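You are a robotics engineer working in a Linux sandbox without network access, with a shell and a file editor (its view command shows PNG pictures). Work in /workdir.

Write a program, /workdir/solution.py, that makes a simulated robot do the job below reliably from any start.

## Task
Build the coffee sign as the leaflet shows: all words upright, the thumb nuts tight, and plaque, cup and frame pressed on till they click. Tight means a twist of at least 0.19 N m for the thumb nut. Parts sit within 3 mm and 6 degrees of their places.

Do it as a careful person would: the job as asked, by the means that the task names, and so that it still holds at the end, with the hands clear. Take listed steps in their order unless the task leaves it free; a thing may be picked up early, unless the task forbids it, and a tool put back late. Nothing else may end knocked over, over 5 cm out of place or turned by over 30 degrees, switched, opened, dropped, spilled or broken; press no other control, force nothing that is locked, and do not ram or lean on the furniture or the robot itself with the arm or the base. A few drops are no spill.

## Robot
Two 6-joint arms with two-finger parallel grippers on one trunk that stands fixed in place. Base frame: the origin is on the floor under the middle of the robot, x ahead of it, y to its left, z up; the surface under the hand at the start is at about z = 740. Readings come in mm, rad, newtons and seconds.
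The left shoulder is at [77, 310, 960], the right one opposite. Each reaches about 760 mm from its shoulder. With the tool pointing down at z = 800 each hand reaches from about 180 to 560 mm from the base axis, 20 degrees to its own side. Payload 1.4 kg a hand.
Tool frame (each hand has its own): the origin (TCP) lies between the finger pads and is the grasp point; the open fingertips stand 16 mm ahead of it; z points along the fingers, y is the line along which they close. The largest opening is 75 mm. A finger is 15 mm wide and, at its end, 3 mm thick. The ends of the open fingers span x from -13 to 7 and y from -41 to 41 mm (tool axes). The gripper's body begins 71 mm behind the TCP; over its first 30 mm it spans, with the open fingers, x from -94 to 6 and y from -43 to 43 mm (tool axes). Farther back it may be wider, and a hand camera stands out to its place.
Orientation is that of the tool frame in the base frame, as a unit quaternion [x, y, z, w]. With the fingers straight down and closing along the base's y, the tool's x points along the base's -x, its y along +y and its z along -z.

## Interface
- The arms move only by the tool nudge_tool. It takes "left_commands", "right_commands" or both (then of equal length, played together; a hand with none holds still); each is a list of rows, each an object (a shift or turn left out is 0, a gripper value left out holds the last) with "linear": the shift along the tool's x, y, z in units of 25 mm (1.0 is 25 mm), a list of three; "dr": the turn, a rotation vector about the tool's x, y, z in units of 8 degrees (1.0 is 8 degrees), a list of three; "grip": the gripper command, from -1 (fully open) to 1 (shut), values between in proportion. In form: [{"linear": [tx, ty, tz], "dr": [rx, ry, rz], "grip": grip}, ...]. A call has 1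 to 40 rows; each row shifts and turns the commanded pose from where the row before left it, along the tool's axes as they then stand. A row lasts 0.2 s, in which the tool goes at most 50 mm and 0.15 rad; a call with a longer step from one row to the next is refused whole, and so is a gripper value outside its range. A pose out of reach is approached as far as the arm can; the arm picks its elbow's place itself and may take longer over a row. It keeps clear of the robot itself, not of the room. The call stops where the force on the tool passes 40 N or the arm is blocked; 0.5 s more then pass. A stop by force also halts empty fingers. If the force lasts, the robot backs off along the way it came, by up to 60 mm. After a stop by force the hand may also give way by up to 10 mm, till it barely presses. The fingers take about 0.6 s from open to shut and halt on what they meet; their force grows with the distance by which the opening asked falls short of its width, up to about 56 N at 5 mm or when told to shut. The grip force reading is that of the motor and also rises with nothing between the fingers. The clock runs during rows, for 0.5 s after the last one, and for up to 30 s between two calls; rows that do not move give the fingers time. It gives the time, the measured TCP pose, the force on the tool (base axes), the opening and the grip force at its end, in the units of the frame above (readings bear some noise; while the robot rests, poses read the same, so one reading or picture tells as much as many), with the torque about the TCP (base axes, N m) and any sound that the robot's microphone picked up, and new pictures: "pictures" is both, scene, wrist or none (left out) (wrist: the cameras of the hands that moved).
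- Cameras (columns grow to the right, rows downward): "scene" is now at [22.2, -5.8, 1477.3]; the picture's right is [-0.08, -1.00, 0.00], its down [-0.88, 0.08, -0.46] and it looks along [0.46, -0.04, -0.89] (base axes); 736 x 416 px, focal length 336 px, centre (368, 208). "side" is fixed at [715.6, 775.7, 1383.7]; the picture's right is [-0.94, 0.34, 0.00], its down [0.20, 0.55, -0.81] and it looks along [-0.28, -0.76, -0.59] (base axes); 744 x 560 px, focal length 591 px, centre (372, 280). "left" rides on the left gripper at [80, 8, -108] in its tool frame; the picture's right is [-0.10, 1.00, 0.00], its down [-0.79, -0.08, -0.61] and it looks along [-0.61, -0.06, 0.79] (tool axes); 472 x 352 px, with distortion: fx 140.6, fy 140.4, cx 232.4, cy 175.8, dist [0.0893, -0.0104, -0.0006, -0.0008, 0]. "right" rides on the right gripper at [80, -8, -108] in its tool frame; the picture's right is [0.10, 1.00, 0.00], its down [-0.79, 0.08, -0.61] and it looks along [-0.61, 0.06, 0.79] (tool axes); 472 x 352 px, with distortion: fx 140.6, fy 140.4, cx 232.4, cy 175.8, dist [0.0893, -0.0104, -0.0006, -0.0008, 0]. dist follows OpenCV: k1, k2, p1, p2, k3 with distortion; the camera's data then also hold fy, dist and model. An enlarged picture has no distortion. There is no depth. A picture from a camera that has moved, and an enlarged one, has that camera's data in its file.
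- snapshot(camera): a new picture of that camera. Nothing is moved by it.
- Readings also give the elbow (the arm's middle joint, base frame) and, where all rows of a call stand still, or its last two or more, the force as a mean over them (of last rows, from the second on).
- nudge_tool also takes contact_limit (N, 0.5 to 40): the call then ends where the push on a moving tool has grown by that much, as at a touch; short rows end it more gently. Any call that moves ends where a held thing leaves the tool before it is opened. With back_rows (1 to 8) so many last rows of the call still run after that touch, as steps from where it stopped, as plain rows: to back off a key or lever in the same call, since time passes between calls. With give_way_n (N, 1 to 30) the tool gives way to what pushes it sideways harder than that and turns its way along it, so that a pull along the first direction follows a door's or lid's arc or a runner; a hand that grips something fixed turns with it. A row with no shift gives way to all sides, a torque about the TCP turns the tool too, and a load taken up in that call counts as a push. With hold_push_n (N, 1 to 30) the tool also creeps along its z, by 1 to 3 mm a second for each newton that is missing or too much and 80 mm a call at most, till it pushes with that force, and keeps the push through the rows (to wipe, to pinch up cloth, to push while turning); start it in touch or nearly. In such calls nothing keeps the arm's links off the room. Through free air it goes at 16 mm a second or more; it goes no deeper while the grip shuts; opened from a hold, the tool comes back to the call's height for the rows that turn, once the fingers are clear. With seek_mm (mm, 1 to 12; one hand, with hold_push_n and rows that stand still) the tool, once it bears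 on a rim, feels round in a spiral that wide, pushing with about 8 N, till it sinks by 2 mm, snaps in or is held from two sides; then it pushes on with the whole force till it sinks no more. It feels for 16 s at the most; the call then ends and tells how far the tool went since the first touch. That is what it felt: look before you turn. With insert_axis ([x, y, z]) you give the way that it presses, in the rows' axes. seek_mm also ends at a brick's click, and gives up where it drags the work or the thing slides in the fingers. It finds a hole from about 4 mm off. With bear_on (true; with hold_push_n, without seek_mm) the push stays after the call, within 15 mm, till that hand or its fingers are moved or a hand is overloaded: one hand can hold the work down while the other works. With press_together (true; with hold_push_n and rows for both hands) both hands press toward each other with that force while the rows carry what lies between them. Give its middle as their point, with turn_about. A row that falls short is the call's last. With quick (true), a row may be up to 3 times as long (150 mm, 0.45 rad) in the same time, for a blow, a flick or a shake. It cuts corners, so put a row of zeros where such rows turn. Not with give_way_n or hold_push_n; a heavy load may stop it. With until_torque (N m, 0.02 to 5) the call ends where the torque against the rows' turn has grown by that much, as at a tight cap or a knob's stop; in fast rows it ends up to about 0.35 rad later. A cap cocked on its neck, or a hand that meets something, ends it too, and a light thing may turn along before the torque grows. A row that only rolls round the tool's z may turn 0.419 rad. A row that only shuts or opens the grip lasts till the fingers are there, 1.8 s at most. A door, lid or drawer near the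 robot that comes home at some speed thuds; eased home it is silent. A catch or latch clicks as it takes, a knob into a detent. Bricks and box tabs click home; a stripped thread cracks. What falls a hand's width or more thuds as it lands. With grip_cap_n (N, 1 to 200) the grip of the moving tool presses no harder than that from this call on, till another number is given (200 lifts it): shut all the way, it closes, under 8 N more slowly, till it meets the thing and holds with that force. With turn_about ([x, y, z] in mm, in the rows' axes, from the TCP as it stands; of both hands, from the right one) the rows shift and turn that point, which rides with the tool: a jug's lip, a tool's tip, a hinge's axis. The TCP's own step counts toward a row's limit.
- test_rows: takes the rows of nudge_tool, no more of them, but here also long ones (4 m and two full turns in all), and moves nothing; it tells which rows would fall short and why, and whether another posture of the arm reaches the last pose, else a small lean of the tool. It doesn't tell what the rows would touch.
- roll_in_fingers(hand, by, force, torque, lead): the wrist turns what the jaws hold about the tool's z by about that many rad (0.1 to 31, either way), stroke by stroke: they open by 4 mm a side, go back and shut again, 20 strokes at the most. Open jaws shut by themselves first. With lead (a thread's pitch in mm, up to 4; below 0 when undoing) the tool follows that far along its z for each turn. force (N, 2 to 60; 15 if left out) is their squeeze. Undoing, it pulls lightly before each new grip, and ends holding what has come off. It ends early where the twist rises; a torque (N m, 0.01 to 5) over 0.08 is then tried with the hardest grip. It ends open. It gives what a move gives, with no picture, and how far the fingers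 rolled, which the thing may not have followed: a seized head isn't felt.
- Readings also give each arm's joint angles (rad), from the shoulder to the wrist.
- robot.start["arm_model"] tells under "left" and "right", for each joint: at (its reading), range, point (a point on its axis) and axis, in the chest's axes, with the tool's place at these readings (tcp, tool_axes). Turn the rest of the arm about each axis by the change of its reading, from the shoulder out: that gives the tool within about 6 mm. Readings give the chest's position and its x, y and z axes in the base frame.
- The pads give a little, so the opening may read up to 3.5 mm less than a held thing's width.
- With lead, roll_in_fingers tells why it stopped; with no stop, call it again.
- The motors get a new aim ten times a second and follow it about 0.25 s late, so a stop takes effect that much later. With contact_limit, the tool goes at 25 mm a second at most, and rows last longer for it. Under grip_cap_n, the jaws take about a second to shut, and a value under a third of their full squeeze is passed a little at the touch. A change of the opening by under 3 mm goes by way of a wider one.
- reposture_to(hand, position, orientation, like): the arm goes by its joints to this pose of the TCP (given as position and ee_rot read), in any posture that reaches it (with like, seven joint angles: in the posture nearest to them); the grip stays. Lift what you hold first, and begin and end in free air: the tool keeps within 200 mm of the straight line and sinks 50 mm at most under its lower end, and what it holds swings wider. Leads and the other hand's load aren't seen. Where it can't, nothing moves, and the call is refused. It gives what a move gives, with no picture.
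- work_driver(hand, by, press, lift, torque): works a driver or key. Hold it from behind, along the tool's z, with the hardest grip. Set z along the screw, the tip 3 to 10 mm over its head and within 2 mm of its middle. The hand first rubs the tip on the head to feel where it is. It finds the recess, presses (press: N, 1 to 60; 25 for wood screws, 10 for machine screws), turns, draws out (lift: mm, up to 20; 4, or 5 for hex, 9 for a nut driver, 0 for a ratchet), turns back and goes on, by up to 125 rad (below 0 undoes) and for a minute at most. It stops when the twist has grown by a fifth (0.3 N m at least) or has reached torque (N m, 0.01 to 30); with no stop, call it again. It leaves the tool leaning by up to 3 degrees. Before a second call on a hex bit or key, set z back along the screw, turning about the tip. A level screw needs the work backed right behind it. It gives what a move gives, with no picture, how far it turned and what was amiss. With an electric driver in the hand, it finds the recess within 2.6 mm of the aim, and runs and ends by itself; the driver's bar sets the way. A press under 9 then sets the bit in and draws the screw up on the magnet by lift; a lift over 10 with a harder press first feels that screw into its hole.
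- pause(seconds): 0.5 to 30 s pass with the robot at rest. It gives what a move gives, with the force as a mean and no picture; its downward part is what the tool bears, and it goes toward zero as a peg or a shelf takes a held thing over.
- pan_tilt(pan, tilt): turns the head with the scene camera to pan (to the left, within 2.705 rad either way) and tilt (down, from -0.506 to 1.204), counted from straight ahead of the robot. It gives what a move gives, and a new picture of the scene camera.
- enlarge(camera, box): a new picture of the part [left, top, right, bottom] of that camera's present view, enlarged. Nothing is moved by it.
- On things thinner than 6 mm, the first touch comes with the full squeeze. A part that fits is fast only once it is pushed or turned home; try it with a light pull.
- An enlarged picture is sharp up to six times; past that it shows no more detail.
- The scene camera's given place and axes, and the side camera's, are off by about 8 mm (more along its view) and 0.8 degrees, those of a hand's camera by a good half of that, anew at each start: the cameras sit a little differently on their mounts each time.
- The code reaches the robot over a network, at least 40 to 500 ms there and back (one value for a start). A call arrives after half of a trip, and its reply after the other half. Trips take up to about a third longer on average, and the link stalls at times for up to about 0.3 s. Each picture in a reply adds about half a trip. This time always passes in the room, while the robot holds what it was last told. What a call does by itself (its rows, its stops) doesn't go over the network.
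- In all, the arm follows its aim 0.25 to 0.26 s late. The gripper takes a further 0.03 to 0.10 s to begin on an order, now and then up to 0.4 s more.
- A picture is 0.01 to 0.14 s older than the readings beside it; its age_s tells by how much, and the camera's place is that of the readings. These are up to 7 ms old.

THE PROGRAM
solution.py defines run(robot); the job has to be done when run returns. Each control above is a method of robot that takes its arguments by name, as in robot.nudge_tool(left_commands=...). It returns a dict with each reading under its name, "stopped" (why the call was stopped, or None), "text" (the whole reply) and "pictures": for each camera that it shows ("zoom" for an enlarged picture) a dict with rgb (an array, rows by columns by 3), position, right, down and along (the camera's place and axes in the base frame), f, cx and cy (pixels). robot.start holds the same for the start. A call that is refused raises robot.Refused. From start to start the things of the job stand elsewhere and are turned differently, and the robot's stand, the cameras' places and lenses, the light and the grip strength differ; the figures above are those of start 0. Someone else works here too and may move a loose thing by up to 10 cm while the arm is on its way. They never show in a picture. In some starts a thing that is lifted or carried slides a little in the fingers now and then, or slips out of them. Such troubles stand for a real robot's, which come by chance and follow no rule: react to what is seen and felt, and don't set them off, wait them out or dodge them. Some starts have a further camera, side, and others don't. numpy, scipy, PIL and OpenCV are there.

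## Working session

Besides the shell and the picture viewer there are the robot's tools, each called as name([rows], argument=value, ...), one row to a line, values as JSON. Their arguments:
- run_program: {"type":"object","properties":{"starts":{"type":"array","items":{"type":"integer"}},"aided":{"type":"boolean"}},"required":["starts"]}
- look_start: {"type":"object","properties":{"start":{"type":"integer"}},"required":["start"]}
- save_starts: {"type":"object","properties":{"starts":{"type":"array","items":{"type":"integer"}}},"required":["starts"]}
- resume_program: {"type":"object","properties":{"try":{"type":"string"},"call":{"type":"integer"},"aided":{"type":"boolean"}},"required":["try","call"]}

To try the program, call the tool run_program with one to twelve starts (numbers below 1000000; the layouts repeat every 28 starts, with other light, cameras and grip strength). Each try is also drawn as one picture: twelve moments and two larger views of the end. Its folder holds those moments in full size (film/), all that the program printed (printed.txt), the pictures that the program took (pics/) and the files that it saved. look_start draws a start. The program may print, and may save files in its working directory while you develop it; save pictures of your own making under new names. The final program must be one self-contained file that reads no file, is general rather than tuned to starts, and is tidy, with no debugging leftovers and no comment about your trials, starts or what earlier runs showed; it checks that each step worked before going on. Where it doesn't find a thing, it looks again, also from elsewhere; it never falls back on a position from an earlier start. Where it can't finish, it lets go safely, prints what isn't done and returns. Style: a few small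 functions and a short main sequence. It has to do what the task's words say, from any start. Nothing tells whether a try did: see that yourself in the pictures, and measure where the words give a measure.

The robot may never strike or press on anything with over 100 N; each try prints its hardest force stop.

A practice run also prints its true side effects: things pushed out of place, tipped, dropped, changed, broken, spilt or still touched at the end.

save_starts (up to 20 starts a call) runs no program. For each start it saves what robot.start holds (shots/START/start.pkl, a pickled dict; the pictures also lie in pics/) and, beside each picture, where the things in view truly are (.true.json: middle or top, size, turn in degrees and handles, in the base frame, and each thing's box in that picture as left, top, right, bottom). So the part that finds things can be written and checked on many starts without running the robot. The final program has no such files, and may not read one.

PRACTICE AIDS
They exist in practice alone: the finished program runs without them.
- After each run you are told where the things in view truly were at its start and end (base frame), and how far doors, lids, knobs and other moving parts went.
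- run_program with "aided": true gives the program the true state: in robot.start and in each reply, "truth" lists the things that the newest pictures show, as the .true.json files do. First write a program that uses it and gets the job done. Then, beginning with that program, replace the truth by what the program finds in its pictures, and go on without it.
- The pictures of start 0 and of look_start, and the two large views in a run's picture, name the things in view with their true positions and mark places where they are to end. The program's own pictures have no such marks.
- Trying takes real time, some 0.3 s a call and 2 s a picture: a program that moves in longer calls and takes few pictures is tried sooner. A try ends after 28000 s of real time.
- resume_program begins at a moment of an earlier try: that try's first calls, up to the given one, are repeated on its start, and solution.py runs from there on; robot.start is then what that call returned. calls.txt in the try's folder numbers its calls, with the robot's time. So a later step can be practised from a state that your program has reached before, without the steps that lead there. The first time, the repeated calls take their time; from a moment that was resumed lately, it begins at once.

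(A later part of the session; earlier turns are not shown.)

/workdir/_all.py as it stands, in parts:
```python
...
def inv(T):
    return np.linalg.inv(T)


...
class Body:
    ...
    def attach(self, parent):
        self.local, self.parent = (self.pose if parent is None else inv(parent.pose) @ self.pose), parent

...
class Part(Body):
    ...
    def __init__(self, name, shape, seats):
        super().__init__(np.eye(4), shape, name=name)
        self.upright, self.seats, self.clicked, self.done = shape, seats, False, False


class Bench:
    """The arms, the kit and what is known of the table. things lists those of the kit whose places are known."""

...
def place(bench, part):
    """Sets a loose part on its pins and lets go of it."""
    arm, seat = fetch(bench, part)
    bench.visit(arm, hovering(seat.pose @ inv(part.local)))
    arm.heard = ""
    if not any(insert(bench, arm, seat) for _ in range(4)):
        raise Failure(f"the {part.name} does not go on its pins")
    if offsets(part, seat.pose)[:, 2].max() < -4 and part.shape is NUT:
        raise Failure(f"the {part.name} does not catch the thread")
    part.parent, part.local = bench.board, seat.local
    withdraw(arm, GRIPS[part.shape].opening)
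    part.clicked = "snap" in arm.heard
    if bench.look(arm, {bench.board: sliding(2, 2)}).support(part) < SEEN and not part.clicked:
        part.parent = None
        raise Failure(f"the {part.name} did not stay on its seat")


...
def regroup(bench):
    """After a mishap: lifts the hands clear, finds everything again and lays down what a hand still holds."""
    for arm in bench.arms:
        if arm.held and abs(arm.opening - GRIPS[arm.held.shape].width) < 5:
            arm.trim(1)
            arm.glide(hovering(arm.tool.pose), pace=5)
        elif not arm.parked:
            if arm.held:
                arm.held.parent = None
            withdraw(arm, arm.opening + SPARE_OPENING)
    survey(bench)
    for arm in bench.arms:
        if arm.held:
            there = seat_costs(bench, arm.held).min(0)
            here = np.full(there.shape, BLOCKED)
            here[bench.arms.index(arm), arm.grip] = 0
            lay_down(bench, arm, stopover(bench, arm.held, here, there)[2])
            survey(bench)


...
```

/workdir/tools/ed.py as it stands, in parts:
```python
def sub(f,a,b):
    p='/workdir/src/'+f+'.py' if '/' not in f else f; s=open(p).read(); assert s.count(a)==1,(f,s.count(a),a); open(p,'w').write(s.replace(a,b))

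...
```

```bash
cd /workdir && cat src/f_kin.py src/g_arm.py; cat tools/dev.py; cat /tmp/f.sh; cat tools/build.py; cat tools/sum.py
```

```text
# ---------------------------------------------------------------- kinematics

SPARE_OPENING = 9.0
FINGERS_DOWN = np.diag([-1.0, 1, -1, 1])
JOINT_AXES = np.eye(3)[[2, 1, 1, 1, 0, 2]]
LINKS = np.array([(20, 0, 0), (0, 0, 264), (245, 0, 60), (0, 0, -74), (0, 0, 0), (-44, 0, -166.3)])
JOINT_RANGES = np.array([(-2.0, 2.0), (-1.53, 2.05), (-1.05, 1.48), (-3.1, -0.035), (-1.53, 1.53), (-2.05, 2.05)])


def shoulder(side):
    return np.array([60, 300.0 * side, 960])


def link_poses(side, joints):
    """The frames of the six joints and of the tool. side is 1 for the left arm, -1 for the right."""
    frames, T = [], pose(shoulder(side))
    for axis, link, angle in zip(JOINT_AXES, LINKS, joints):
        frames.append(T @ pose(turn=axis * angle))
        T = frames[-1] @ pose(link)
    return frames + [T @ FINGERS_DOWN]


def joints_for(side, tools):
    """The joint angles for one tool pose or an array of them; out of reach, the elbow is straight."""
    wrist = tools[..., :3, :] @ (-44, 0, -166.3, 1) - shoulder(side)
    swing = np.arctan2(wrist[..., 1], wrist[..., 0])
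    x, y, z = np.moveaxis(tools[..., :3, :3] * (-1, 1, -1), (-2, -1), (0, 1))
    x, y = np.cos(swing) * x + np.sin(swing) * y, np.cos(swing) * y - np.sin(swing) * x
    pitch = np.arctan2(x[2], z[2])
    out, up = length(wrist[..., :2]) - 20 + 74 * np.sin(pitch), wrist[..., 2] + 74 * np.cos(pitch)
    upper, fore = length(LINKS[1:3])
    bend = np.arccos(np.clip((out ** 2 + up ** 2 - upper ** 2 - fore ** 2) / (2 * upper * fore), -1, 1))
    lift = np.arctan2(out, up) - np.arctan2(fore * np.sin(bend), upper + fore * np.cos(bend))
    elbow = bend - np.arctan2(LINKS[2, 0], LINKS[2, 2])
    return np.stack([swing, lift, elbow, pitch - lift - elbow, -np.arcsin(np.clip(y[2], -1, 1)),
                     np.arctan2(y[0], y[1])], -1)


def leeway(joints):
    """How far the joint nearest to its end is from there; below zero the pose is out of reach."""
    return np.minimum(joints - JOINT_RANGES[:, 0], JOINT_RANGES[:, 1] - joints).min(-1)


def finger_shapes(sign):
    """A finger's tip and the rest of it, with the pad at y = 0."""
    def solid(*levels):
        return np.vstack([prism(rectangle(back, 6.5, 0, sign * thick), z) for z, back, thick in levels]), FINGER
    return (Shape([solid((16, -4, 2.2), (-2, -21, 5.5))], spacing=1.0),
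            Shape([solid((-2, -22, 6.5), (-42, -66, 31)), solid((-40, -93, 32), (-71, -93, 32))], spacing=9.0))


FINGERS = {sign: finger_shapes(sign) for sign in (-1, 1)}
PALM = Shape([(prism(rectangle(-94, 6, -46, 46), -56, -100), DARK), (prism(circle(-44, 0, 32, 8), -100, -170), DARK)],
             spacing=9.0)
STALK = Shape([(apply(pose((80, 0, -108), (0, -0.66, 0)), prism(rectangle(-14, 14, -22, 22), -28, 2)), DARK),
               (prism(rectangle(-20, 80, -12, 12), -112, -128), DARK)], spacing=9.0)
PLATE = Shape([(prism(rectangle(0, 162, -420, 420), 825, 875), DARK)], spacing=99.0)     # the arms stand on it
LIMBS = {2: Shape([(prism(rectangle(-25, 275, -30, 30), 30, 88), DARK)], spacing=99.0),
         4: Shape([(prism(circle(0, 0, 40, 8), -50, 70), DARK)], spacing=99.0)}


def hand_points(opening):
    """Points all over the hand, in the tool's axes."""
    fingers = [shape.points[::every] + (0, sign * opening / 2, 0)
               for sign, shapes in FINGERS.items() for shape, every in zip(shapes, (4, 1))]
    return np.vstack([*fingers, PALM.points[::3], STALK.points[::2]])


class Grips:
    """The ways to set the fingers on a thing: tool poses in the thing's axes, and what each costs.

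    places tell where the fingertips may go, the best first. The hand may lean by some angles about an axis,
    as a rule the line along which the fingers close, so that their pads stay upright.
    """

    def __init__(self, width, places, yaws=range(0, 360, 30), axis=(0, 1, 0),
                 leans=(28, 22, 12, 0, -10, -20, -29, -37, -44)):
        poses, costs = [], []
        for (x, y, z), yaw, lean in itertools.product(places, yaws, leans):
            tool = pose(turn=np.multiply(axis, lean * DEG)) @ FINGERS_DOWN @ pose((-1, 0, -11))
            lowest = min(apply(tool, tip.corners)[:, 2].min() for tip, _ in FINGERS.values())
            poses.append(flat(x, y, yaw * DEG, z - lowest) @ tool)
            costs.append((lean / 25) ** 2 + (length(np.subtract((x, y), places[0][:2])) / 30) ** 2)
        self.poses, self.costs = np.array(poses), np.array(costs)
        self.width, self.opening = width, width + SPARE_OPENING if width else 0


def along(*offsets, height=2.0):
    return [(0, 0, height)] + [(sign * offset, 0, height) for offset in offsets for sign in (-1, 1)]


GRIPS = {TAG: Grips(56, [(0, y, 2) for y in (0, 20, -20, -40)], (-90, 90)),
         NUT: Grips(NUT_WIDTH, along(height=4.5)),
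         NUT_ON_RIM: Grips(NUT_WIDTH, [(0, -2, 8)], (-90, 90), leans=(32, 20, 0, -20, -37, -50)),
         NUT_UPSIDE_DOWN: Grips(NUT_WIDTH, along(), leans=(28, 12, 0, -20, -37, -48)),
         PLAQUE: Grips(24, along(25, 50), (0, 180)),
         CUP: Grips(26, [(0, -2, 2)], (0, 180)),
         LONG_RAIL: Grips(15, along(30, 60, 90), (0, 180)),
         SHORT_RAIL: Grips(15, along(30, 60), (0, 180))}
HANDLES = [Grips(6, [(*STUDS[1], BOARD_TOP + 3)]), Grips(6, [(*SNAP_PEGS[9], BOARD_TOP + 1)])]
OVER_PEGS = {shape: [Grips(0, [(x, 0, THICK + 2)]) for x in pegs] for shape, pegs
             in ((CUP, [0]), (PLAQUE, [-45, 45]), (LONG_RAIL, [-100, 100]), (SHORT_RAIL, [-55, 55]))}


# ---------------------------------------------------------------- cameras and arms

DETOUR = np.array([0.009, 0, 0, 0, 0.02, 0.02])     # takes up the slack of the joints that a descent leaves still


class Camera(Body):
    def __init__(self, robot, name, picture, local, parent=None):
        super().__init__(local, parent=parent, name=name)
        self.robot, self.f = robot, picture["f"]
        self.centre, self.size = np.array([picture["cx"], picture["cy"]]), np.array(picture["rgb"].shape[1::-1])

    def enlarge(self, rays):
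        """An enlarged view that holds these directions, each given as (right, down) per unit of depth."""
        pixels = np.clip(self.f * np.array(rays) + self.centre, 0, self.size)
        size = self.size * max(*np.ptp(pixels, axis=0) / self.size, 1 / 6)
        low = np.clip((pixels.min(0) + pixels.max(0) - size) / 2, 0, self.size - size)
        box = [round(edge) for edge in (*low, *(low + size))]
        return View(self.robot.enlarge(camera=self.name, box=box)["pictures"]["zoom"], self)

    def view_of(self, points, margin):
        """An enlarged view that holds these points, with a margin in mm."""
        p = apply(inv(self.pose), points)
        return self.enlarge(np.vstack([(p[:, :2] + m) / np.maximum(p[:, 2:], 20) for m in (-margin, margin)]))


class Arm:
    """One arm: its readings, what pictures have told about their errors, and its moves.

    tool.pose is where the tool truly is, read is where the robot thinks it is, aim is where it was told to go.
    """

    def __init__(self, robot, hand):
        self.robot, self.hand, self.side = robot, hand, 1 if hand == "left" else -1
        self.errors = np.zeros(18)      # of the joints' zeros, the shoulder's pose and the tool's pose
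        self.doubt = linalg.block_diag(np.eye(6) * (2 * DEG) ** 2, spread(9, 0.9), spread(1.5, 0.6))
        self.play = np.eye(4)
        self.tool = Body(np.eye(4))
        self.jaws = {sign: Body(np.eye(4), parent=self.tool) for sign in FINGERS}
        self.tips, self.hull = ([Body(np.eye(4), FINGERS[sign][k], jaw) for sign, jaw in self.jaws.items()]
                                for k in (0, 1))
        self.hull += [Body(np.eye(4), PALM, self.tool), *self.tips]
        self.heard = ""
        self.take(robot.start)
        self.aim, self.parked = self.read, False
        self.held, self.grip, self.grasp = None, None, None     # a part, the number of its grip, its pose in the hand
        picture = robot.start["pictures"][hand]
        self.camera = Camera(robot, hand, picture, inv(self.read) @ camera_pose(picture), self.tool)

    def take(self, reply):
        position, turn, self.opening, self.force, self.torque = (
            np.array(reply[f"{self.hand}_{key}"]) for key in ("position", "ee_rot", "opening", "ft_force", "ft_torque"))
        self.reply, self.read = reply, pose(position, Rotation.from_quat(turn).as_rotvec())
        self.tool.local = self.links()[-1] @ self.play
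        self.heard += "".join(line for line in reply["text"].splitlines() if "heard" in line)
        [note("   ", line) for line in reply["text"].splitlines() if "heard" in line]  #DEV
        for sign, jaw in self.jaws.items():
            jaw.local = pose((0, sign * self.opening / 2, 0))

    def footing(self):
        place = pose(shoulder(self.side))
        return place @ untwist(self.errors[6:12]) @ inv(place)

    def links(self):
        """Where the joints and the tool truly are, as far as the errors are known."""
        frames = link_poses(self.side, joints_for(self.side, self.read) + self.errors[:6])
        return self.footing() @ np.array([*frames[:-1], frames[-1] @ untwist(self.errors[12:])])

    def limbs(self):
        """What else of the arm hides things from the head's camera."""
        return [Body(self.tool.pose, STALK)] + [Body(self.links()[k], shape) for k, shape in LIMBS.items()]

    def joints_at(self, targets):
        """What the joints read when the tool truly is at a pose, or at each of an array of poses."""
        tools = inv(self.footing()) @ targets @ inv(untwist(self.errors[12:]) @ self.play)
        return joints_for(self.side, tools) - self.errors[:6]

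    def aim_for(self, target):
        return link_poses(self.side, self.joints_at(target))[-1]

    def forecast(self):
        """How the tool's pose depends on the errors, and its covariance."""
        *joints, tool = self.links()
        slopes = np.column_stack([*(adjoint(inv(tool) @ joint)[:, 3:] @ axis for joint, axis in zip(joints, JOINT_AXES)),
                                  adjoint(inv(tool) @ pose(shoulder(self.side))), np.eye(6)])
        return slopes, slopes @ self.doubt @ slopes.T + spread(0.9, 0.2)

    def learn(self, covariance):
        """Improves the errors from the tool's pose as a picture has just set it."""
        seen, (slopes, expected) = self.tool.local, self.forecast()
        gain = self.doubt @ slopes.T @ inv(expected)
        self.errors = self.errors + gain @ twist(inv(self.links()[-1]) @ seen)
        self.doubt = self.doubt - gain @ (expected - covariance) @ gain.T
        self.play = inv(self.links()[-1]) @ seen

    def send(self, rows, **options):
        """Plays rows; tells whether they ran to their end."""
        for first in range(0, len(rows), 40):
            self.take(self.robot.nudge_tool(**{self.hand + "_commands": rows[first:first + 40]}, **options))
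            if self.reply["stopped"]:
                note("STOP", self.reply["stopped"])  #DEV
                self.aim = self.read
                if self.held and self.opening < GRIPS[self.held.shape].width - 5:
                    raise Failure(f"the {self.held.name} slipped out of the fingers")
                return False
        return True

    def follow(self, aims, **options):
        aims = [aim for a, b in itertools.pairwise([self.aim, *aims]) for aim in between(a, b, 45, 0.145)]
        steps = [twist(inv(a) @ b) for a, b in itertools.pairwise([self.aim, *aims])]
        self.aim, self.parked = aims[-1], False
        return self.send([{"linear": (s[:3] / 25).tolist(), "dr": (s[3:] / (8 * DEG)).tolist()} for s in steps],
                         **options)

    def glide(self, target, pace=10.0):
        """Moves the tool along a straight line, by pace mm a row."""
        return self.follow(between(self.aim, self.aim_for(target), pace, 0.1))

    def route(self, corners):
        """Aims, one for each row, that lead straight through these sets of joint angles."""
        aims, pace = [], 20 if self.held else 36
        for a, b in itertools.pairwise(corners):
            rough = [link_poses(self.side, joints)[-1] for joints in np.linspace(a, b, 6)]
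            steps = np.array([twist(inv(p) @ q) for p, q in itertools.pairwise(rough)])
            count = int(5 * max(length(steps[:, :3]).max() / pace, length(steps[:, 3:]).max() / 0.13)) + 1
            aims += [link_poses(self.side, joints)[-1] for joints in np.linspace(a, b, count + 1)[1:]]
        return aims

    def trim(self, share):
        """Makes later moves allow for a share of what the tool now misses its aim by."""
        self.aim = self.aim @ untwist(share * twist(inv(self.aim) @ self.read))

    def settle(self, target, tolerance=0.4):
        """Brings the tool to a target in free air, always from above and from one side, for the joints' friction."""
        if leeway(self.joints_at(target)) < -0.01:
            raise Failure(f"the work has got out of the {self.hand} hand's reach")
        aim = self.aim_for(target)
        aside = [link_poses(self.side, joints_for(self.side, raised(aim, 8)) + share * DETOUR)[-1]
                 for share in (1, 1, 0.6, 0.3)]
        for _ in range(7):
            self.follow([raised(self.aim, max(aim[2, 3] + 8 - self.aim[2, 3], 0)), *aside,
                         *(raised(aim, height) for height in np.linspace(8, 0, 6))])
            off = (self.tool.pose - target)[:3, 3] * (1, 1, 0.4)
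            if length(off) < tolerance and length(twist(inv(self.tool.pose) @ target)[3:]) < tolerance * DEG:
                break
            self.trim(0.7 if length(off) < 1.5 else 1)

    def open_to(self, width):
        self.send([{"grip": float(np.clip(1 - width / 37.5, -1, 1))}])


# ---- dev helpers
import pickle,time,os
np.set_printoptions(precision=2,suppress=True,linewidth=200,legacy='1.25')
_LOG=[None,0,time.time()]
def note(*a):
    if _LOG[0] is None: _LOG[0]=open('log.txt','a')
    print(*[round(float(x),2) if isinstance(x,(float,np.floating)) else x for x in a],file=_LOG[0],flush=True)
def tw(T):
    t=twist(T); t[3:]/=DEG; return t
def draw(fit,view,scale=2):
    im=cv2.resize(np.clip(255*(view.image/255)**.8,0,255).astype(np.uint8),None,fx=scale,fy=scale,interpolation=cv2.INTER_CUBIC)
    for t in fit.traces:
        if t.view is view:
            g,b=t.match(1.0)
            for p,bb in zip(view.project(t.points()),b):
                cv2.circle(im,tuple(np.clip(((p+.5)*scale-.5)*16,-1e6,1e6).astype(int)),14,(0,255,0) if bb>.5 else (255,0,255),-1,cv2.LINE_AA,4)
    return im
def shot(fit,views,tag):
    os.makedirs('dbg',exist_ok=True); _LOG[1]+=1
    for k,v in enumerate(views): cv2.imwrite(f'dbg/{_LOG[1]:03d}{"abcdefghijklmnop"[k]}.jpg',draw(fit,v)[...,::-1])
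    if tag=='look':
        bodies=list({id(t.body):t.body for t in fit.traces}.values()); names={id(v):k for k,v in globals().items() if isinstance(v,Shape)}
        pickle.dump(dict(views=[(np.float16(v.image),v.f,v.centre,v.camera.name,v.camera.pose,v.camera.local) for v in views],things=[(b.name,names[id(b.shape)],b.pose,b.parent.name if b.parent else None) for b in bodies]),open(f'dbg/{_LOG[1]:03d}.pkl','wb'))
    return f'#{_LOG[1]}'
def extra(reply):
    return ' | '.join(l for l in reply['text'].split('\n') if not l.startswith(('time_s','left_','right_','chest','head pan','left joints','right joints','truth')))
# ---- end dev


def SHAPE_NAMES(): return {v:k for k,v in globals().items() if isinstance(v,Shape) and k.isupper()}
class Proxy:
    real=None; n=0
    def __getattr__(s,k):
        if k.startswith('__'): raise AttributeError(k)
        f=getattr(Proxy.real,k)
        if k in('start','Refused'): return f
        def g(**kw):
            r=f(**kw); Proxy.n+=1; r.pop('truth',0); return r
        return g
class Pk(pickle.Pickler):
    def persistent_id(s,o):
        if isinstance(o,(Shape,type)):
            for k,v in NAMED().items():
                if v is o: return k
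class Up(pickle.Unpickler):
    def persistent_load(s,k): return NAMED()[k]
def NAMED(): return {**{k:v for k,v in globals().items() if isinstance(v,Shape) or (isinstance(v,type) and v.__module__==Shape.__module__)},**{f'F{s}{k}':FINGERS[s][k] for s in FINGERS for k in (0,1)}}
def checkpoint(bench,tag=''):
    for a in bench.arms: a.reply={k:v for k,v in a.reply.items() if k!='pictures'}
    with open(f'state{Proxy.n}.pkl','wb') as f: Pk(f).dump(bench)
    note('== checkpoint',Proxy.n,tag,round(time.time()-_LOG[2]),'s')
def restore(robot,run,n):
    Proxy.real=robot; Proxy.n=n
    return Up(open(f'/workdir/runs/{run}/state{n}.pkl','rb')).load()
def watched(robot):
    Proxy.real=robot; return Proxy()
def mark(bench):
    if Proxy.real: checkpoint(bench)
def true_things():
    Proxy.n+=1; t=Proxy.real.snapshot(camera='scene').get('truth',[])
    return t['things'] if isinstance(t,dict) and 'things' in t else t
OMP_NUM_THREADS=1 python3 exp/t9.py "$@" | tr -d "'[](,)" | sed -e 's/calls.*puts/puts/' -e 's/\.0//g' | cut -c1-200
import glob,sys
# usage: build.py [--final] [main files]
args=[a for a in sys.argv[1:] if a!='--final']; final='--final' in sys.argv
files=sorted(glob.glob('/workdir/src/[a-y]_*.py'))
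if not final: files.insert(1,'/workdir/tools/dev.py')
src=''.join(open(f).read() for f in files+(args or ['/workdir/src/z_main.py']))
if final: src=''.join(l for l in src.splitlines(True) if '#DEV' not in l)
compile(src,'solution.py','exec'); open('/workdir/solution.py','w').write(src); print(len(src.splitlines()),'lines')
# one line per part from a run's log
import sys,re,glob
for run in sys.argv[1:]:
  for d in sorted(glob.glob(f'/workdir/runs/{run}')):
    print('==',d.split('/')[-1]); out=''; num=lambda l:[float(x) for x in re.findall(r'-?\d+\.?\d*(?:e-?\d+)?',l)]
    for l in open(d+'/log.txt'):
        s=l.strip(); n=num(s)
        if s.startswith('reach'):
            m=re.match(r'reach (.*) (left|right) \[',s); out+=(m[1] if m[1] not in out else '')+f' {m[2][0].upper()}{n[-1]:.0f}'
        elif s.startswith('put'): out+=' put'
        elif s.startswith('rake'): out+=' RAKE'
        elif s.startswith('miss'): out+='m'
        elif s.startswith('poor'): out+='?'
        elif s.startswith('depth'): out+=f' d{n[-1]:.1f}'
        elif s.startswith('heard'): out+='('+s[7:]+')' if s[7:]!='snap' else '*'
        elif s.startswith('tighten'): out+=f' T{s.split()[3][0].upper()}{n[-2]:.0f}/{n[-1]:.0f}'; k=0
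        elif s.startswith('nut'): k+=1; h=n[0]
        elif s.startswith('tight'): out+=f' x{k} h{h:.1f} q{max(n[1:]):.2f}'
        elif s.startswith('STOP') and 'torque' not in s: out+=' STOP:'+s[5:60]
        elif s.startswith('MISHAP'): out+=' !'+s[7:]
        elif s.startswith('== checkpoint'):
            if out: print(f'{n[0]:.0f}:',out,end=' | ')
            out=''
    print(out)
```

```bash
cd /workdir && cat tools/ed.py && python3 - <<'E'
exec(open('tools/ed.py').read())
sub('k_bench','''        self.upright, self.seats, self.clicked, self.done = shape, seats, False, False
''','''        self.upright, self.seats, self.clicked, self.done = shape, seats, False, False

    def come_loose(self):
        self.local, self.parent = self.pose, None
''')
sub('r_build','''        part.parent = None
        raise''','''        part.come_loose()
        raise''')
sub('r_build','''                arm.held.parent = None
''','''                arm.held.come_loose()
''')
E
grep -n "parent = None\|parent=None" exp/m16.py; cat exp/m16.py; sed -n 1,60p src/d_fit.py
```

```text
def sub(f,a,b):
    p='/workdir/src/'+f+'.py' if '/' not in f else f; s=open(p).read(); assert s.count(a)==1,(f,s.count(a),a); open(p,'w').write(s.replace(a,b))

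def cut(f,start,end,new):
    p='/workdir/src/'+f+'.py'; s=open(p).read(); i=s.index(start); j=s.index(end,i+1) if end else len(s); open(p,'w').write(s[:i]+new+s[j:])
_rnd=np.random.default_rng(); _drop=[False]; _send=Arm.send; _travel=Bench.travel; _recognise=recognise; _fetch=fetch; _seen=set(); _last=[None]
def send(arm,rows,**o):
    if _drop[0]==2:
        _drop[0]=False; n=len(rows); k=max(0,n-1-int(_rnd.uniform(0,9))); rows=rows[:k+3]; rows[k]={**rows[k],"grip":-1.0}
        _send(arm,rows,**o); arm.aim=arm.read; arm.open_to(0); _last[0]=arm.held; note("DROP",k,n)
        raise Failure(f"test drop of {arm.held.name}")
    return _send(arm,rows,**o)
def travel(b,arm,t):
    if _drop[0] and arm.held: _drop[0]=2
    _travel(b,arm,t)
def fetch(b,part):
    r=_fetch(b,part)
    if part.name not in _seen and _rnd.random()<.8: _drop[0]=1
    _seen.add(part.name); return r
def recognise(b,views):
    p=_last[0]
    if p:
        T=true_things(); os.makedirs('drops',exist_ok=True)
        for a in b.arms: a.reply={k:v for k,v in a.reply.items() if k!='pictures'}
        with open(f'drops/{Proxy.n}.pkl','wb') as f: Pk(f).dump((b,views,p,T))
    _recognise(b,views)
    if p:
        _last[0]=None; key={TAG:'letter',NUT:'thumb',CUP:'cup',PLAQUE:'word',LONG_RAIL:'long',SHORT_RAIL:'short'}[p.upright]
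        others=[q.pose[:2,3] for q in b.things if q is not p and getattr(q,'upright',0) is p.upright]+[np.zeros(2)]
        ts=sorted([t for t in T if t['name'].startswith(key)],key=lambda t:-min(length(o-t['centre'][:2]) for o in others))
        note("DROPPED",p.name,(SHAPE_NAMES()[p.shape],p.pose[:3,3].round(),round(np.arccos(min(1,p.pose[2,2]))/DEG)) if p in b.things else None,'truth',[(t['centre'],t.get('tilt',0)) for t in ts[:1]])
Arm.send=send; Bench.travel=travel
def build(bench):
    survey(bench)
    if all(attempt(bench, Bench.calibrate, arm) for arm in reversed(bench.arms)):
        attempt(bench, draw_board_in)
        for part in bench.parts:
            part.done=attempt(bench, place, part, tries=4)
            if not part.done:
                note("GAVE UP",part.name); attempt(bench,regroup,tries=1)
                if part.upright is TAG: break
# ---------------------------------------------------------------- fitting models to pictures

class Body:
    """Something with a pose, relative to its parent if it has one, and maybe with a shape."""

    def __init__(self, local, shape=None, parent=None, name=""):
        self.local, self.shape, self.parent, self.name = local, shape, parent, name

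    @property
    def pose(self):
        return self.local if self.parent is None else self.parent.pose @ self.local

    def attach(self, parent):
        self.local, self.parent = (self.pose if parent is None else inv(parent.pose) @ self.pose), parent

    def rides_on(self, other):
        return self is other or (self.parent is not None and self.parent.rides_on(other))


def restore_poses(poses):
    for body, local in poses.items():
        body.local = local


def camera_pose(picture):
    T = np.eye(4)
    T[:3, :3] = Rotation.from_matrix(np.c_[picture["right"], picture["down"], picture["along"]]).as_matrix()
    T[:3, 3] = picture["position"]
    return T


def sample(image, pixels):
    """The image's values at a two-dimensional array of pixel positions."""
    return cv2.remap(image, pixels.astype(np.float32), None, cv2.INTER_LINEAR, borderMode=cv2.BORDER_REPLICATE)


class View:
    """An undistorted picture together with the body of the camera that took it."""

    def __init__(self, picture, camera):
        self.camera, self.f, self.screens = camera, picture["f"], []
        self.centre = np.array([picture["cx"], picture["cy"]]) - 0.5
        self.image = cv2.GaussianBlur(np.float32(picture["rgb"]), (0, 0), 0.7)
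        self.size = np.array(self.image.shape[1::-1])

    def project(self, points):
        p = apply(inv(self.camera.pose), points)
        return self.f * p[..., :2] / np.maximum(p[..., 2:], 1e-3) + self.centre

    def contains(self, pixels, border=4):
        return ((pixels > border) & (pixels < self.size - 1 - border)).all(-1)


def warmth(colour):
    return np.log((colour[..., 0] + 12) / (colour[..., 2] + 12))


def lightness(colour):
    return np.log(colour.mean(-1) + 12)
```

```bash
cd /workdir && sed -n 60,230p src/d_fit.py; python3 tools/build.py; timeout 500 sh /tmp/f.sh 24 3
```

```text
class Trace:
    """A body's visible edge points in one view, each with the picture's edges that lie across it."""

    def __init__(self, view, body, others):
        self.view, self.body = view, body
        shape, T, eye = body.shape, body.pose, view.camera.pose[:3, 3]
        seen, outer = shape.edges_seen(apply(inv(T), eye))
        points = apply(T, shape.points[seen])
        keep = view.contains(view.project(points))
        for other in others:
            if other is not body and keep.any():
                back = inv(other.pose)
                keep[keep] = ~other.shape.hides(apply(back, eye), apply(back, points[keep]), 0.4)
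        seen, outer, points = seen[keep], outer[keep], points[keep]
        self.seen, self.pixels = seen, view.project(points)
        along = view.project(points + shape.steps[seen] @ T[:3, :3].T) - self.pixels
        self.span = np.minimum(length(along), 8)
        outward = np.where(outer[:, None] & (shape.solid[seen, None] >= 0),
                           shape.lower[seen] + shape.upper[seen], shape.lower[seen])
        outward = view.project(points + 0.1 * outward @ T[:3, :3].T) - self.pixels
        self.across = unit(along) @ np.array([[0, 1], [-1, 0]])
        self.across *= np.where((self.across * outward).sum(1) < 0, -1, 1)[:, None]
        self.span *= np.where(shape.shade[seen] == DARK, np.where(shape.points[seen, 2] < 1, 0.1, 0.5), 1)
        self.span *= outer | (shape.shade[seen] != FINGER)
        self.shade = np.where(outer | (shape.solid[seen] < 0), shape.shade[seen], PLAIN)

    def find_edges(self, reach):
        """Sets offsets and merits: where the strongest few edges cross each point's normal, and how good they are."""
        steps = np.arange(-reach, reach + 1.0)
        line = self.pixels[:, None] + steps[:, None] * self.across[:, None]
        side = (self.across @ np.array([[0, 1.2], [-1.2, 0]]))[:, None]
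        colour = sum(sample(self.view.image, line + k * side) for k in (-1, 0, 1)) / 3
        slope = length(np.gradient(colour, axis=1))
        inner, outer = np.roll(colour, 2, axis=1), np.roll(colour, -2, axis=1)
        warmer, lighter = warmth(inner) - warmth(outer), lightness(inner) - lightness(outer)
        if (self.shade == WARM).any():
            usual = np.median(warmth(colour[self.shade == WARM, reach - 3]))
            warmer = np.minimum(warmer, warmth(inner) - usual + 0.25)
        cue = np.choose(self.shade[:, None],
                        [warmer / 0.08, 0.7 - lighter, np.maximum(lighter, warmer) / 0.08, 0.7 + lighter, 1])
        contrast = (slope - np.minimum(np.roll(slope, 3, axis=1), np.roll(slope, -3, axis=1))) / (length(colour) + 40)
        merit = contrast ** 2 / (contrast ** 2 + 0.03 ** 2) * np.clip(cue, 0.15, 1)
        merit *= (slope == ndimage.maximum_filter1d(slope, 5, axis=1)) & (abs(steps) < reach - 1)
        before, after = np.roll(slope, 1, axis=1), np.roll(slope, -1, axis=1)
        fine = np.clip(0.5 * (after - before) / np.maximum(2 * slope - before - after, 1e-6), -0.5, 0.5)
        best = np.argsort(-merit, axis=1)[:, :5]
        self.offsets = np.take_along_axis(steps + fine, best, axis=1)
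        self.merits = np.take_along_axis(merit, best, axis=1)

    def points(self):
        return apply(self.body.pose, self.body.shape.points[self.seen])

    def match(self, blur):
        """For each point the distance to its likeliest edge (px), and the belief that it has one."""
        moved = ((self.view.project(self.points()) - self.pixels) * self.across).sum(1)
        gaps = self.offsets - moved[:, None]
        odds = self.merits * np.exp(-0.5 * (gaps / blur) ** 2)
        best = np.arange(len(gaps)), odds.argmax(1)
        return gaps[best], odds[best] / (odds[best] + 0.15) * 1.15

    def slopes(self, mover, way):
        """How far each point goes along a way in the picture (px) for each of a body's six small motions."""
        sign = self.body.rides_on(mover) - self.view.camera.rides_on(mover)
        if not sign:
            return np.zeros((len(way), 6))
        camera, points = self.view.camera.pose, self.points()
        p = apply(inv(camera), points)
        pull = np.c_[way, -(way * p[:, :2]).sum(1) / p[:, 2]] * self.view.f / p[:, 2:]
        pull = pull @ camera[:3, :3].T @ mover.pose[:3, :3]
        return sign * np.c_[pull, np.cross(apply(inv(mover.pose), points), pull)]


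def traces_of(views, bodies, screens):
    traces = [Trace(view, body, [*bodies, *screens, *view.screens]) for view in views for body in bodies]
    return [trace for trace in traces if len(trace.seen)]


def search(view, bodies, mover, doubt, screens=()):
    """Coarse alignment: tries many poses of one body and keeps that whose outlines part the colours best."""
    traces = [t for t in traces_of([view], bodies, screens) if t.body.rides_on(mover) != view.camera.rides_on(mover)]
    if not traces:
        return
    pixels, across, shade, span = (np.concatenate([getattr(t, key) for t in traces])
                                   for key in ("pixels", "across", "shade", "span"))
    flow = np.stack([np.vstack([t.slopes(mover, way + 0 * t.pixels) for t in traces]) for way in np.eye(2)], 1)
    random, root = np.random.default_rng(0), np.linalg.cholesky(doubt)
    odds = span * (shade != PLAIN) + 1e-6
    some = random.choice(len(odds), 250, p=odds / odds.sum())
    fields = np.dstack([warmth(view.image), lightness(view.image)])
    tries = random.normal(size=(4000, 6)) * 1.3
    for blur in (8, 8, 5, 5, 3, 3, 2, 1.5):
        soft = cv2.GaussianBlur(fields, (0, 0), blur)
        moved = pixels[some] + np.einsum("pak,tk->tpa", flow[some] @ root, tries, optimize=True)
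        steps = sample(soft, moved - blur * across[some]) - sample(soft, moved + blur * across[some])
        steps = np.tanh((steps * np.float32([(8, 0), (0, -4), (6, 4), (0, 0), (0, 4)])[shade[some]]).sum(2))
        scores = np.where(shade[some] == FINGER, abs(steps), steps).mean(1) - 0.004 * (tries ** 2).sum(1)
        best = tries[np.argsort(-scores)[:60]]
        parents, plus, minus = best[random.integers(len(best), size=(3, 1200))]
        tries = np.r_[best, parents + (plus - minus) * random.uniform(0, 0.7, (1200, 1))]
    mover.local = mover.local @ untwist(root @ best[0])


class Fit:
    """Moves the free bodies till the models' edges lie on the pictures' edges.

    free gives each body that may move the covariance (in its own axes) of its present pose;
    screens only hide things; reach is how far off the edges may be at first (px).
    """

    def __init__(self, views, bodies, free, screens=(), reach=12):
        self.free = list(free)
        self.priors = [body.local.copy() for body in free]
        self.information = self.firmness = linalg.block_diag(*map(inv, free.values()))
        blur = reach / 2
        while True:
            self.traces = traces_of(views, bodies, screens)
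            for trace in self.traces:
                trace.find_edges(int(2.5 * blur) + 4)
            for shrink in (1, 1, 0.8, 0.65, 0.5) if free else ():
                self.step(max(blur * shrink, 0.8))
            if blur <= 1.5:
                break
            blur = max(blur / 2.5, 1.0)

    def step(self, blur):
        drift = np.concatenate([twist(inv(prior) @ body.local) for prior, body in zip(self.priors, self.free)])
        self.information, pull = self.firmness, -self.firmness @ drift
        for trace in self.traces:
            gaps, belief = trace.match(blur)
            slopes = np.hstack([trace.slopes(body, trace.across) for body in self.free])
            weighted = slopes.T * belief * trace.span / (8 * blur ** 2)
            self.information, pull = self.information + weighted @ slopes, pull + weighted @ gaps
        for body, six in zip(self.free, np.linalg.solve(self.information, pull).reshape(-1, 6)):
            body.local = body.local @ untwist(six)

    def support(self, body):
        """The share of the visible edges of a body, and of what rides on it, that the pictures confirm."""
        traces = [t for t in self.traces if t.body.rides_on(body)]
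        return sum(t.match(1.0)[1] @ t.span for t in traces) / (sum(t.span.sum() for t in traces) + 10)

    def quality(self, body):
        """Half the support, half how much of the body's outline has the right colours, its sides counting alike."""
        shares = np.zeros((2, 4))
        for t in self.traces:
            if t.body.rides_on(body):
                x, y, _ = (body.shape.upper + body.shape.lower)[t.seen].T
                sides, spans = (np.arctan2(y, x) * 2 / np.pi).round().astype(int) % 4, t.span * (t.shade != PLAIN)
                shares += np.bincount(sides, spans * (t.match(1.2)[1] > 0.75), 4), np.bincount(sides, spans, 4)
        return (self.support(body) + np.average(shares[0] / (shares[1] + 1), weights=np.clip(shares[1], 1, 20))) / 2

    def extent(self, body):
        """How long a body's visible edges are in the pictures (px)."""
        return sum(t.span.sum() for t in self.traces if t.body is body)

    def covariance(self, body):
        k = 6 * self.free.index(body)
        return np.linalg.inv(self.information)[k:k + 6, k:k + 6]


def spread(shift, turn):
    """The covariance of a pose that may be off by so many mm and degrees."""
    return np.diag(np.r_[np.ones(3) * shift, np.ones(3) * turn * DEG] ** 2)


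def sliding(shift, turn):
    """The spread of a thing that lies flat on the table."""
    return spread((shift, shift, 0.001), (0.0001, 0.0001, turn))


1680 lines
24 done 12 puts cup  plaque  CO tag EE tag left rail drag  lean -44 l 180 -10 r 120 -20 r 180 -20 19
3 done 12 puts CO nut cup  plaque  EE nut drag  lean -44 l 120 -29 r 210 -10 r 180 0 19
```

```bash
cd /workdir && grep -n "attach" src/*.py; python3 - <<'E'
exec(open('tools/ed.py').read())
sub('k_bench','''
    def come_loose(self):
        self.local, self.parent = self.pose, None
''','')
sub('d_fit','''    def attach(self, parent):
        self.local, self.parent = (self.pose if parent is None else inv(parent.pose) @ self.pose), parent
''','''    def come_loose(self):
        self.local, self.parent = self.pose, None
''')
E
grep -n "extent" src/*.py | cut -c1-120; python3 tools/build.py
```

```text
src/d_fit.py:13:    def attach(self, parent):
src/d_fit.py:212:    def extent(self, body):
src/k_bench.py:81:        note(" look", arm.hand, shot(fit, views, "look"), tw(inv(before) @ arm.tool.pose), " ".join(f"
1677 lines
```

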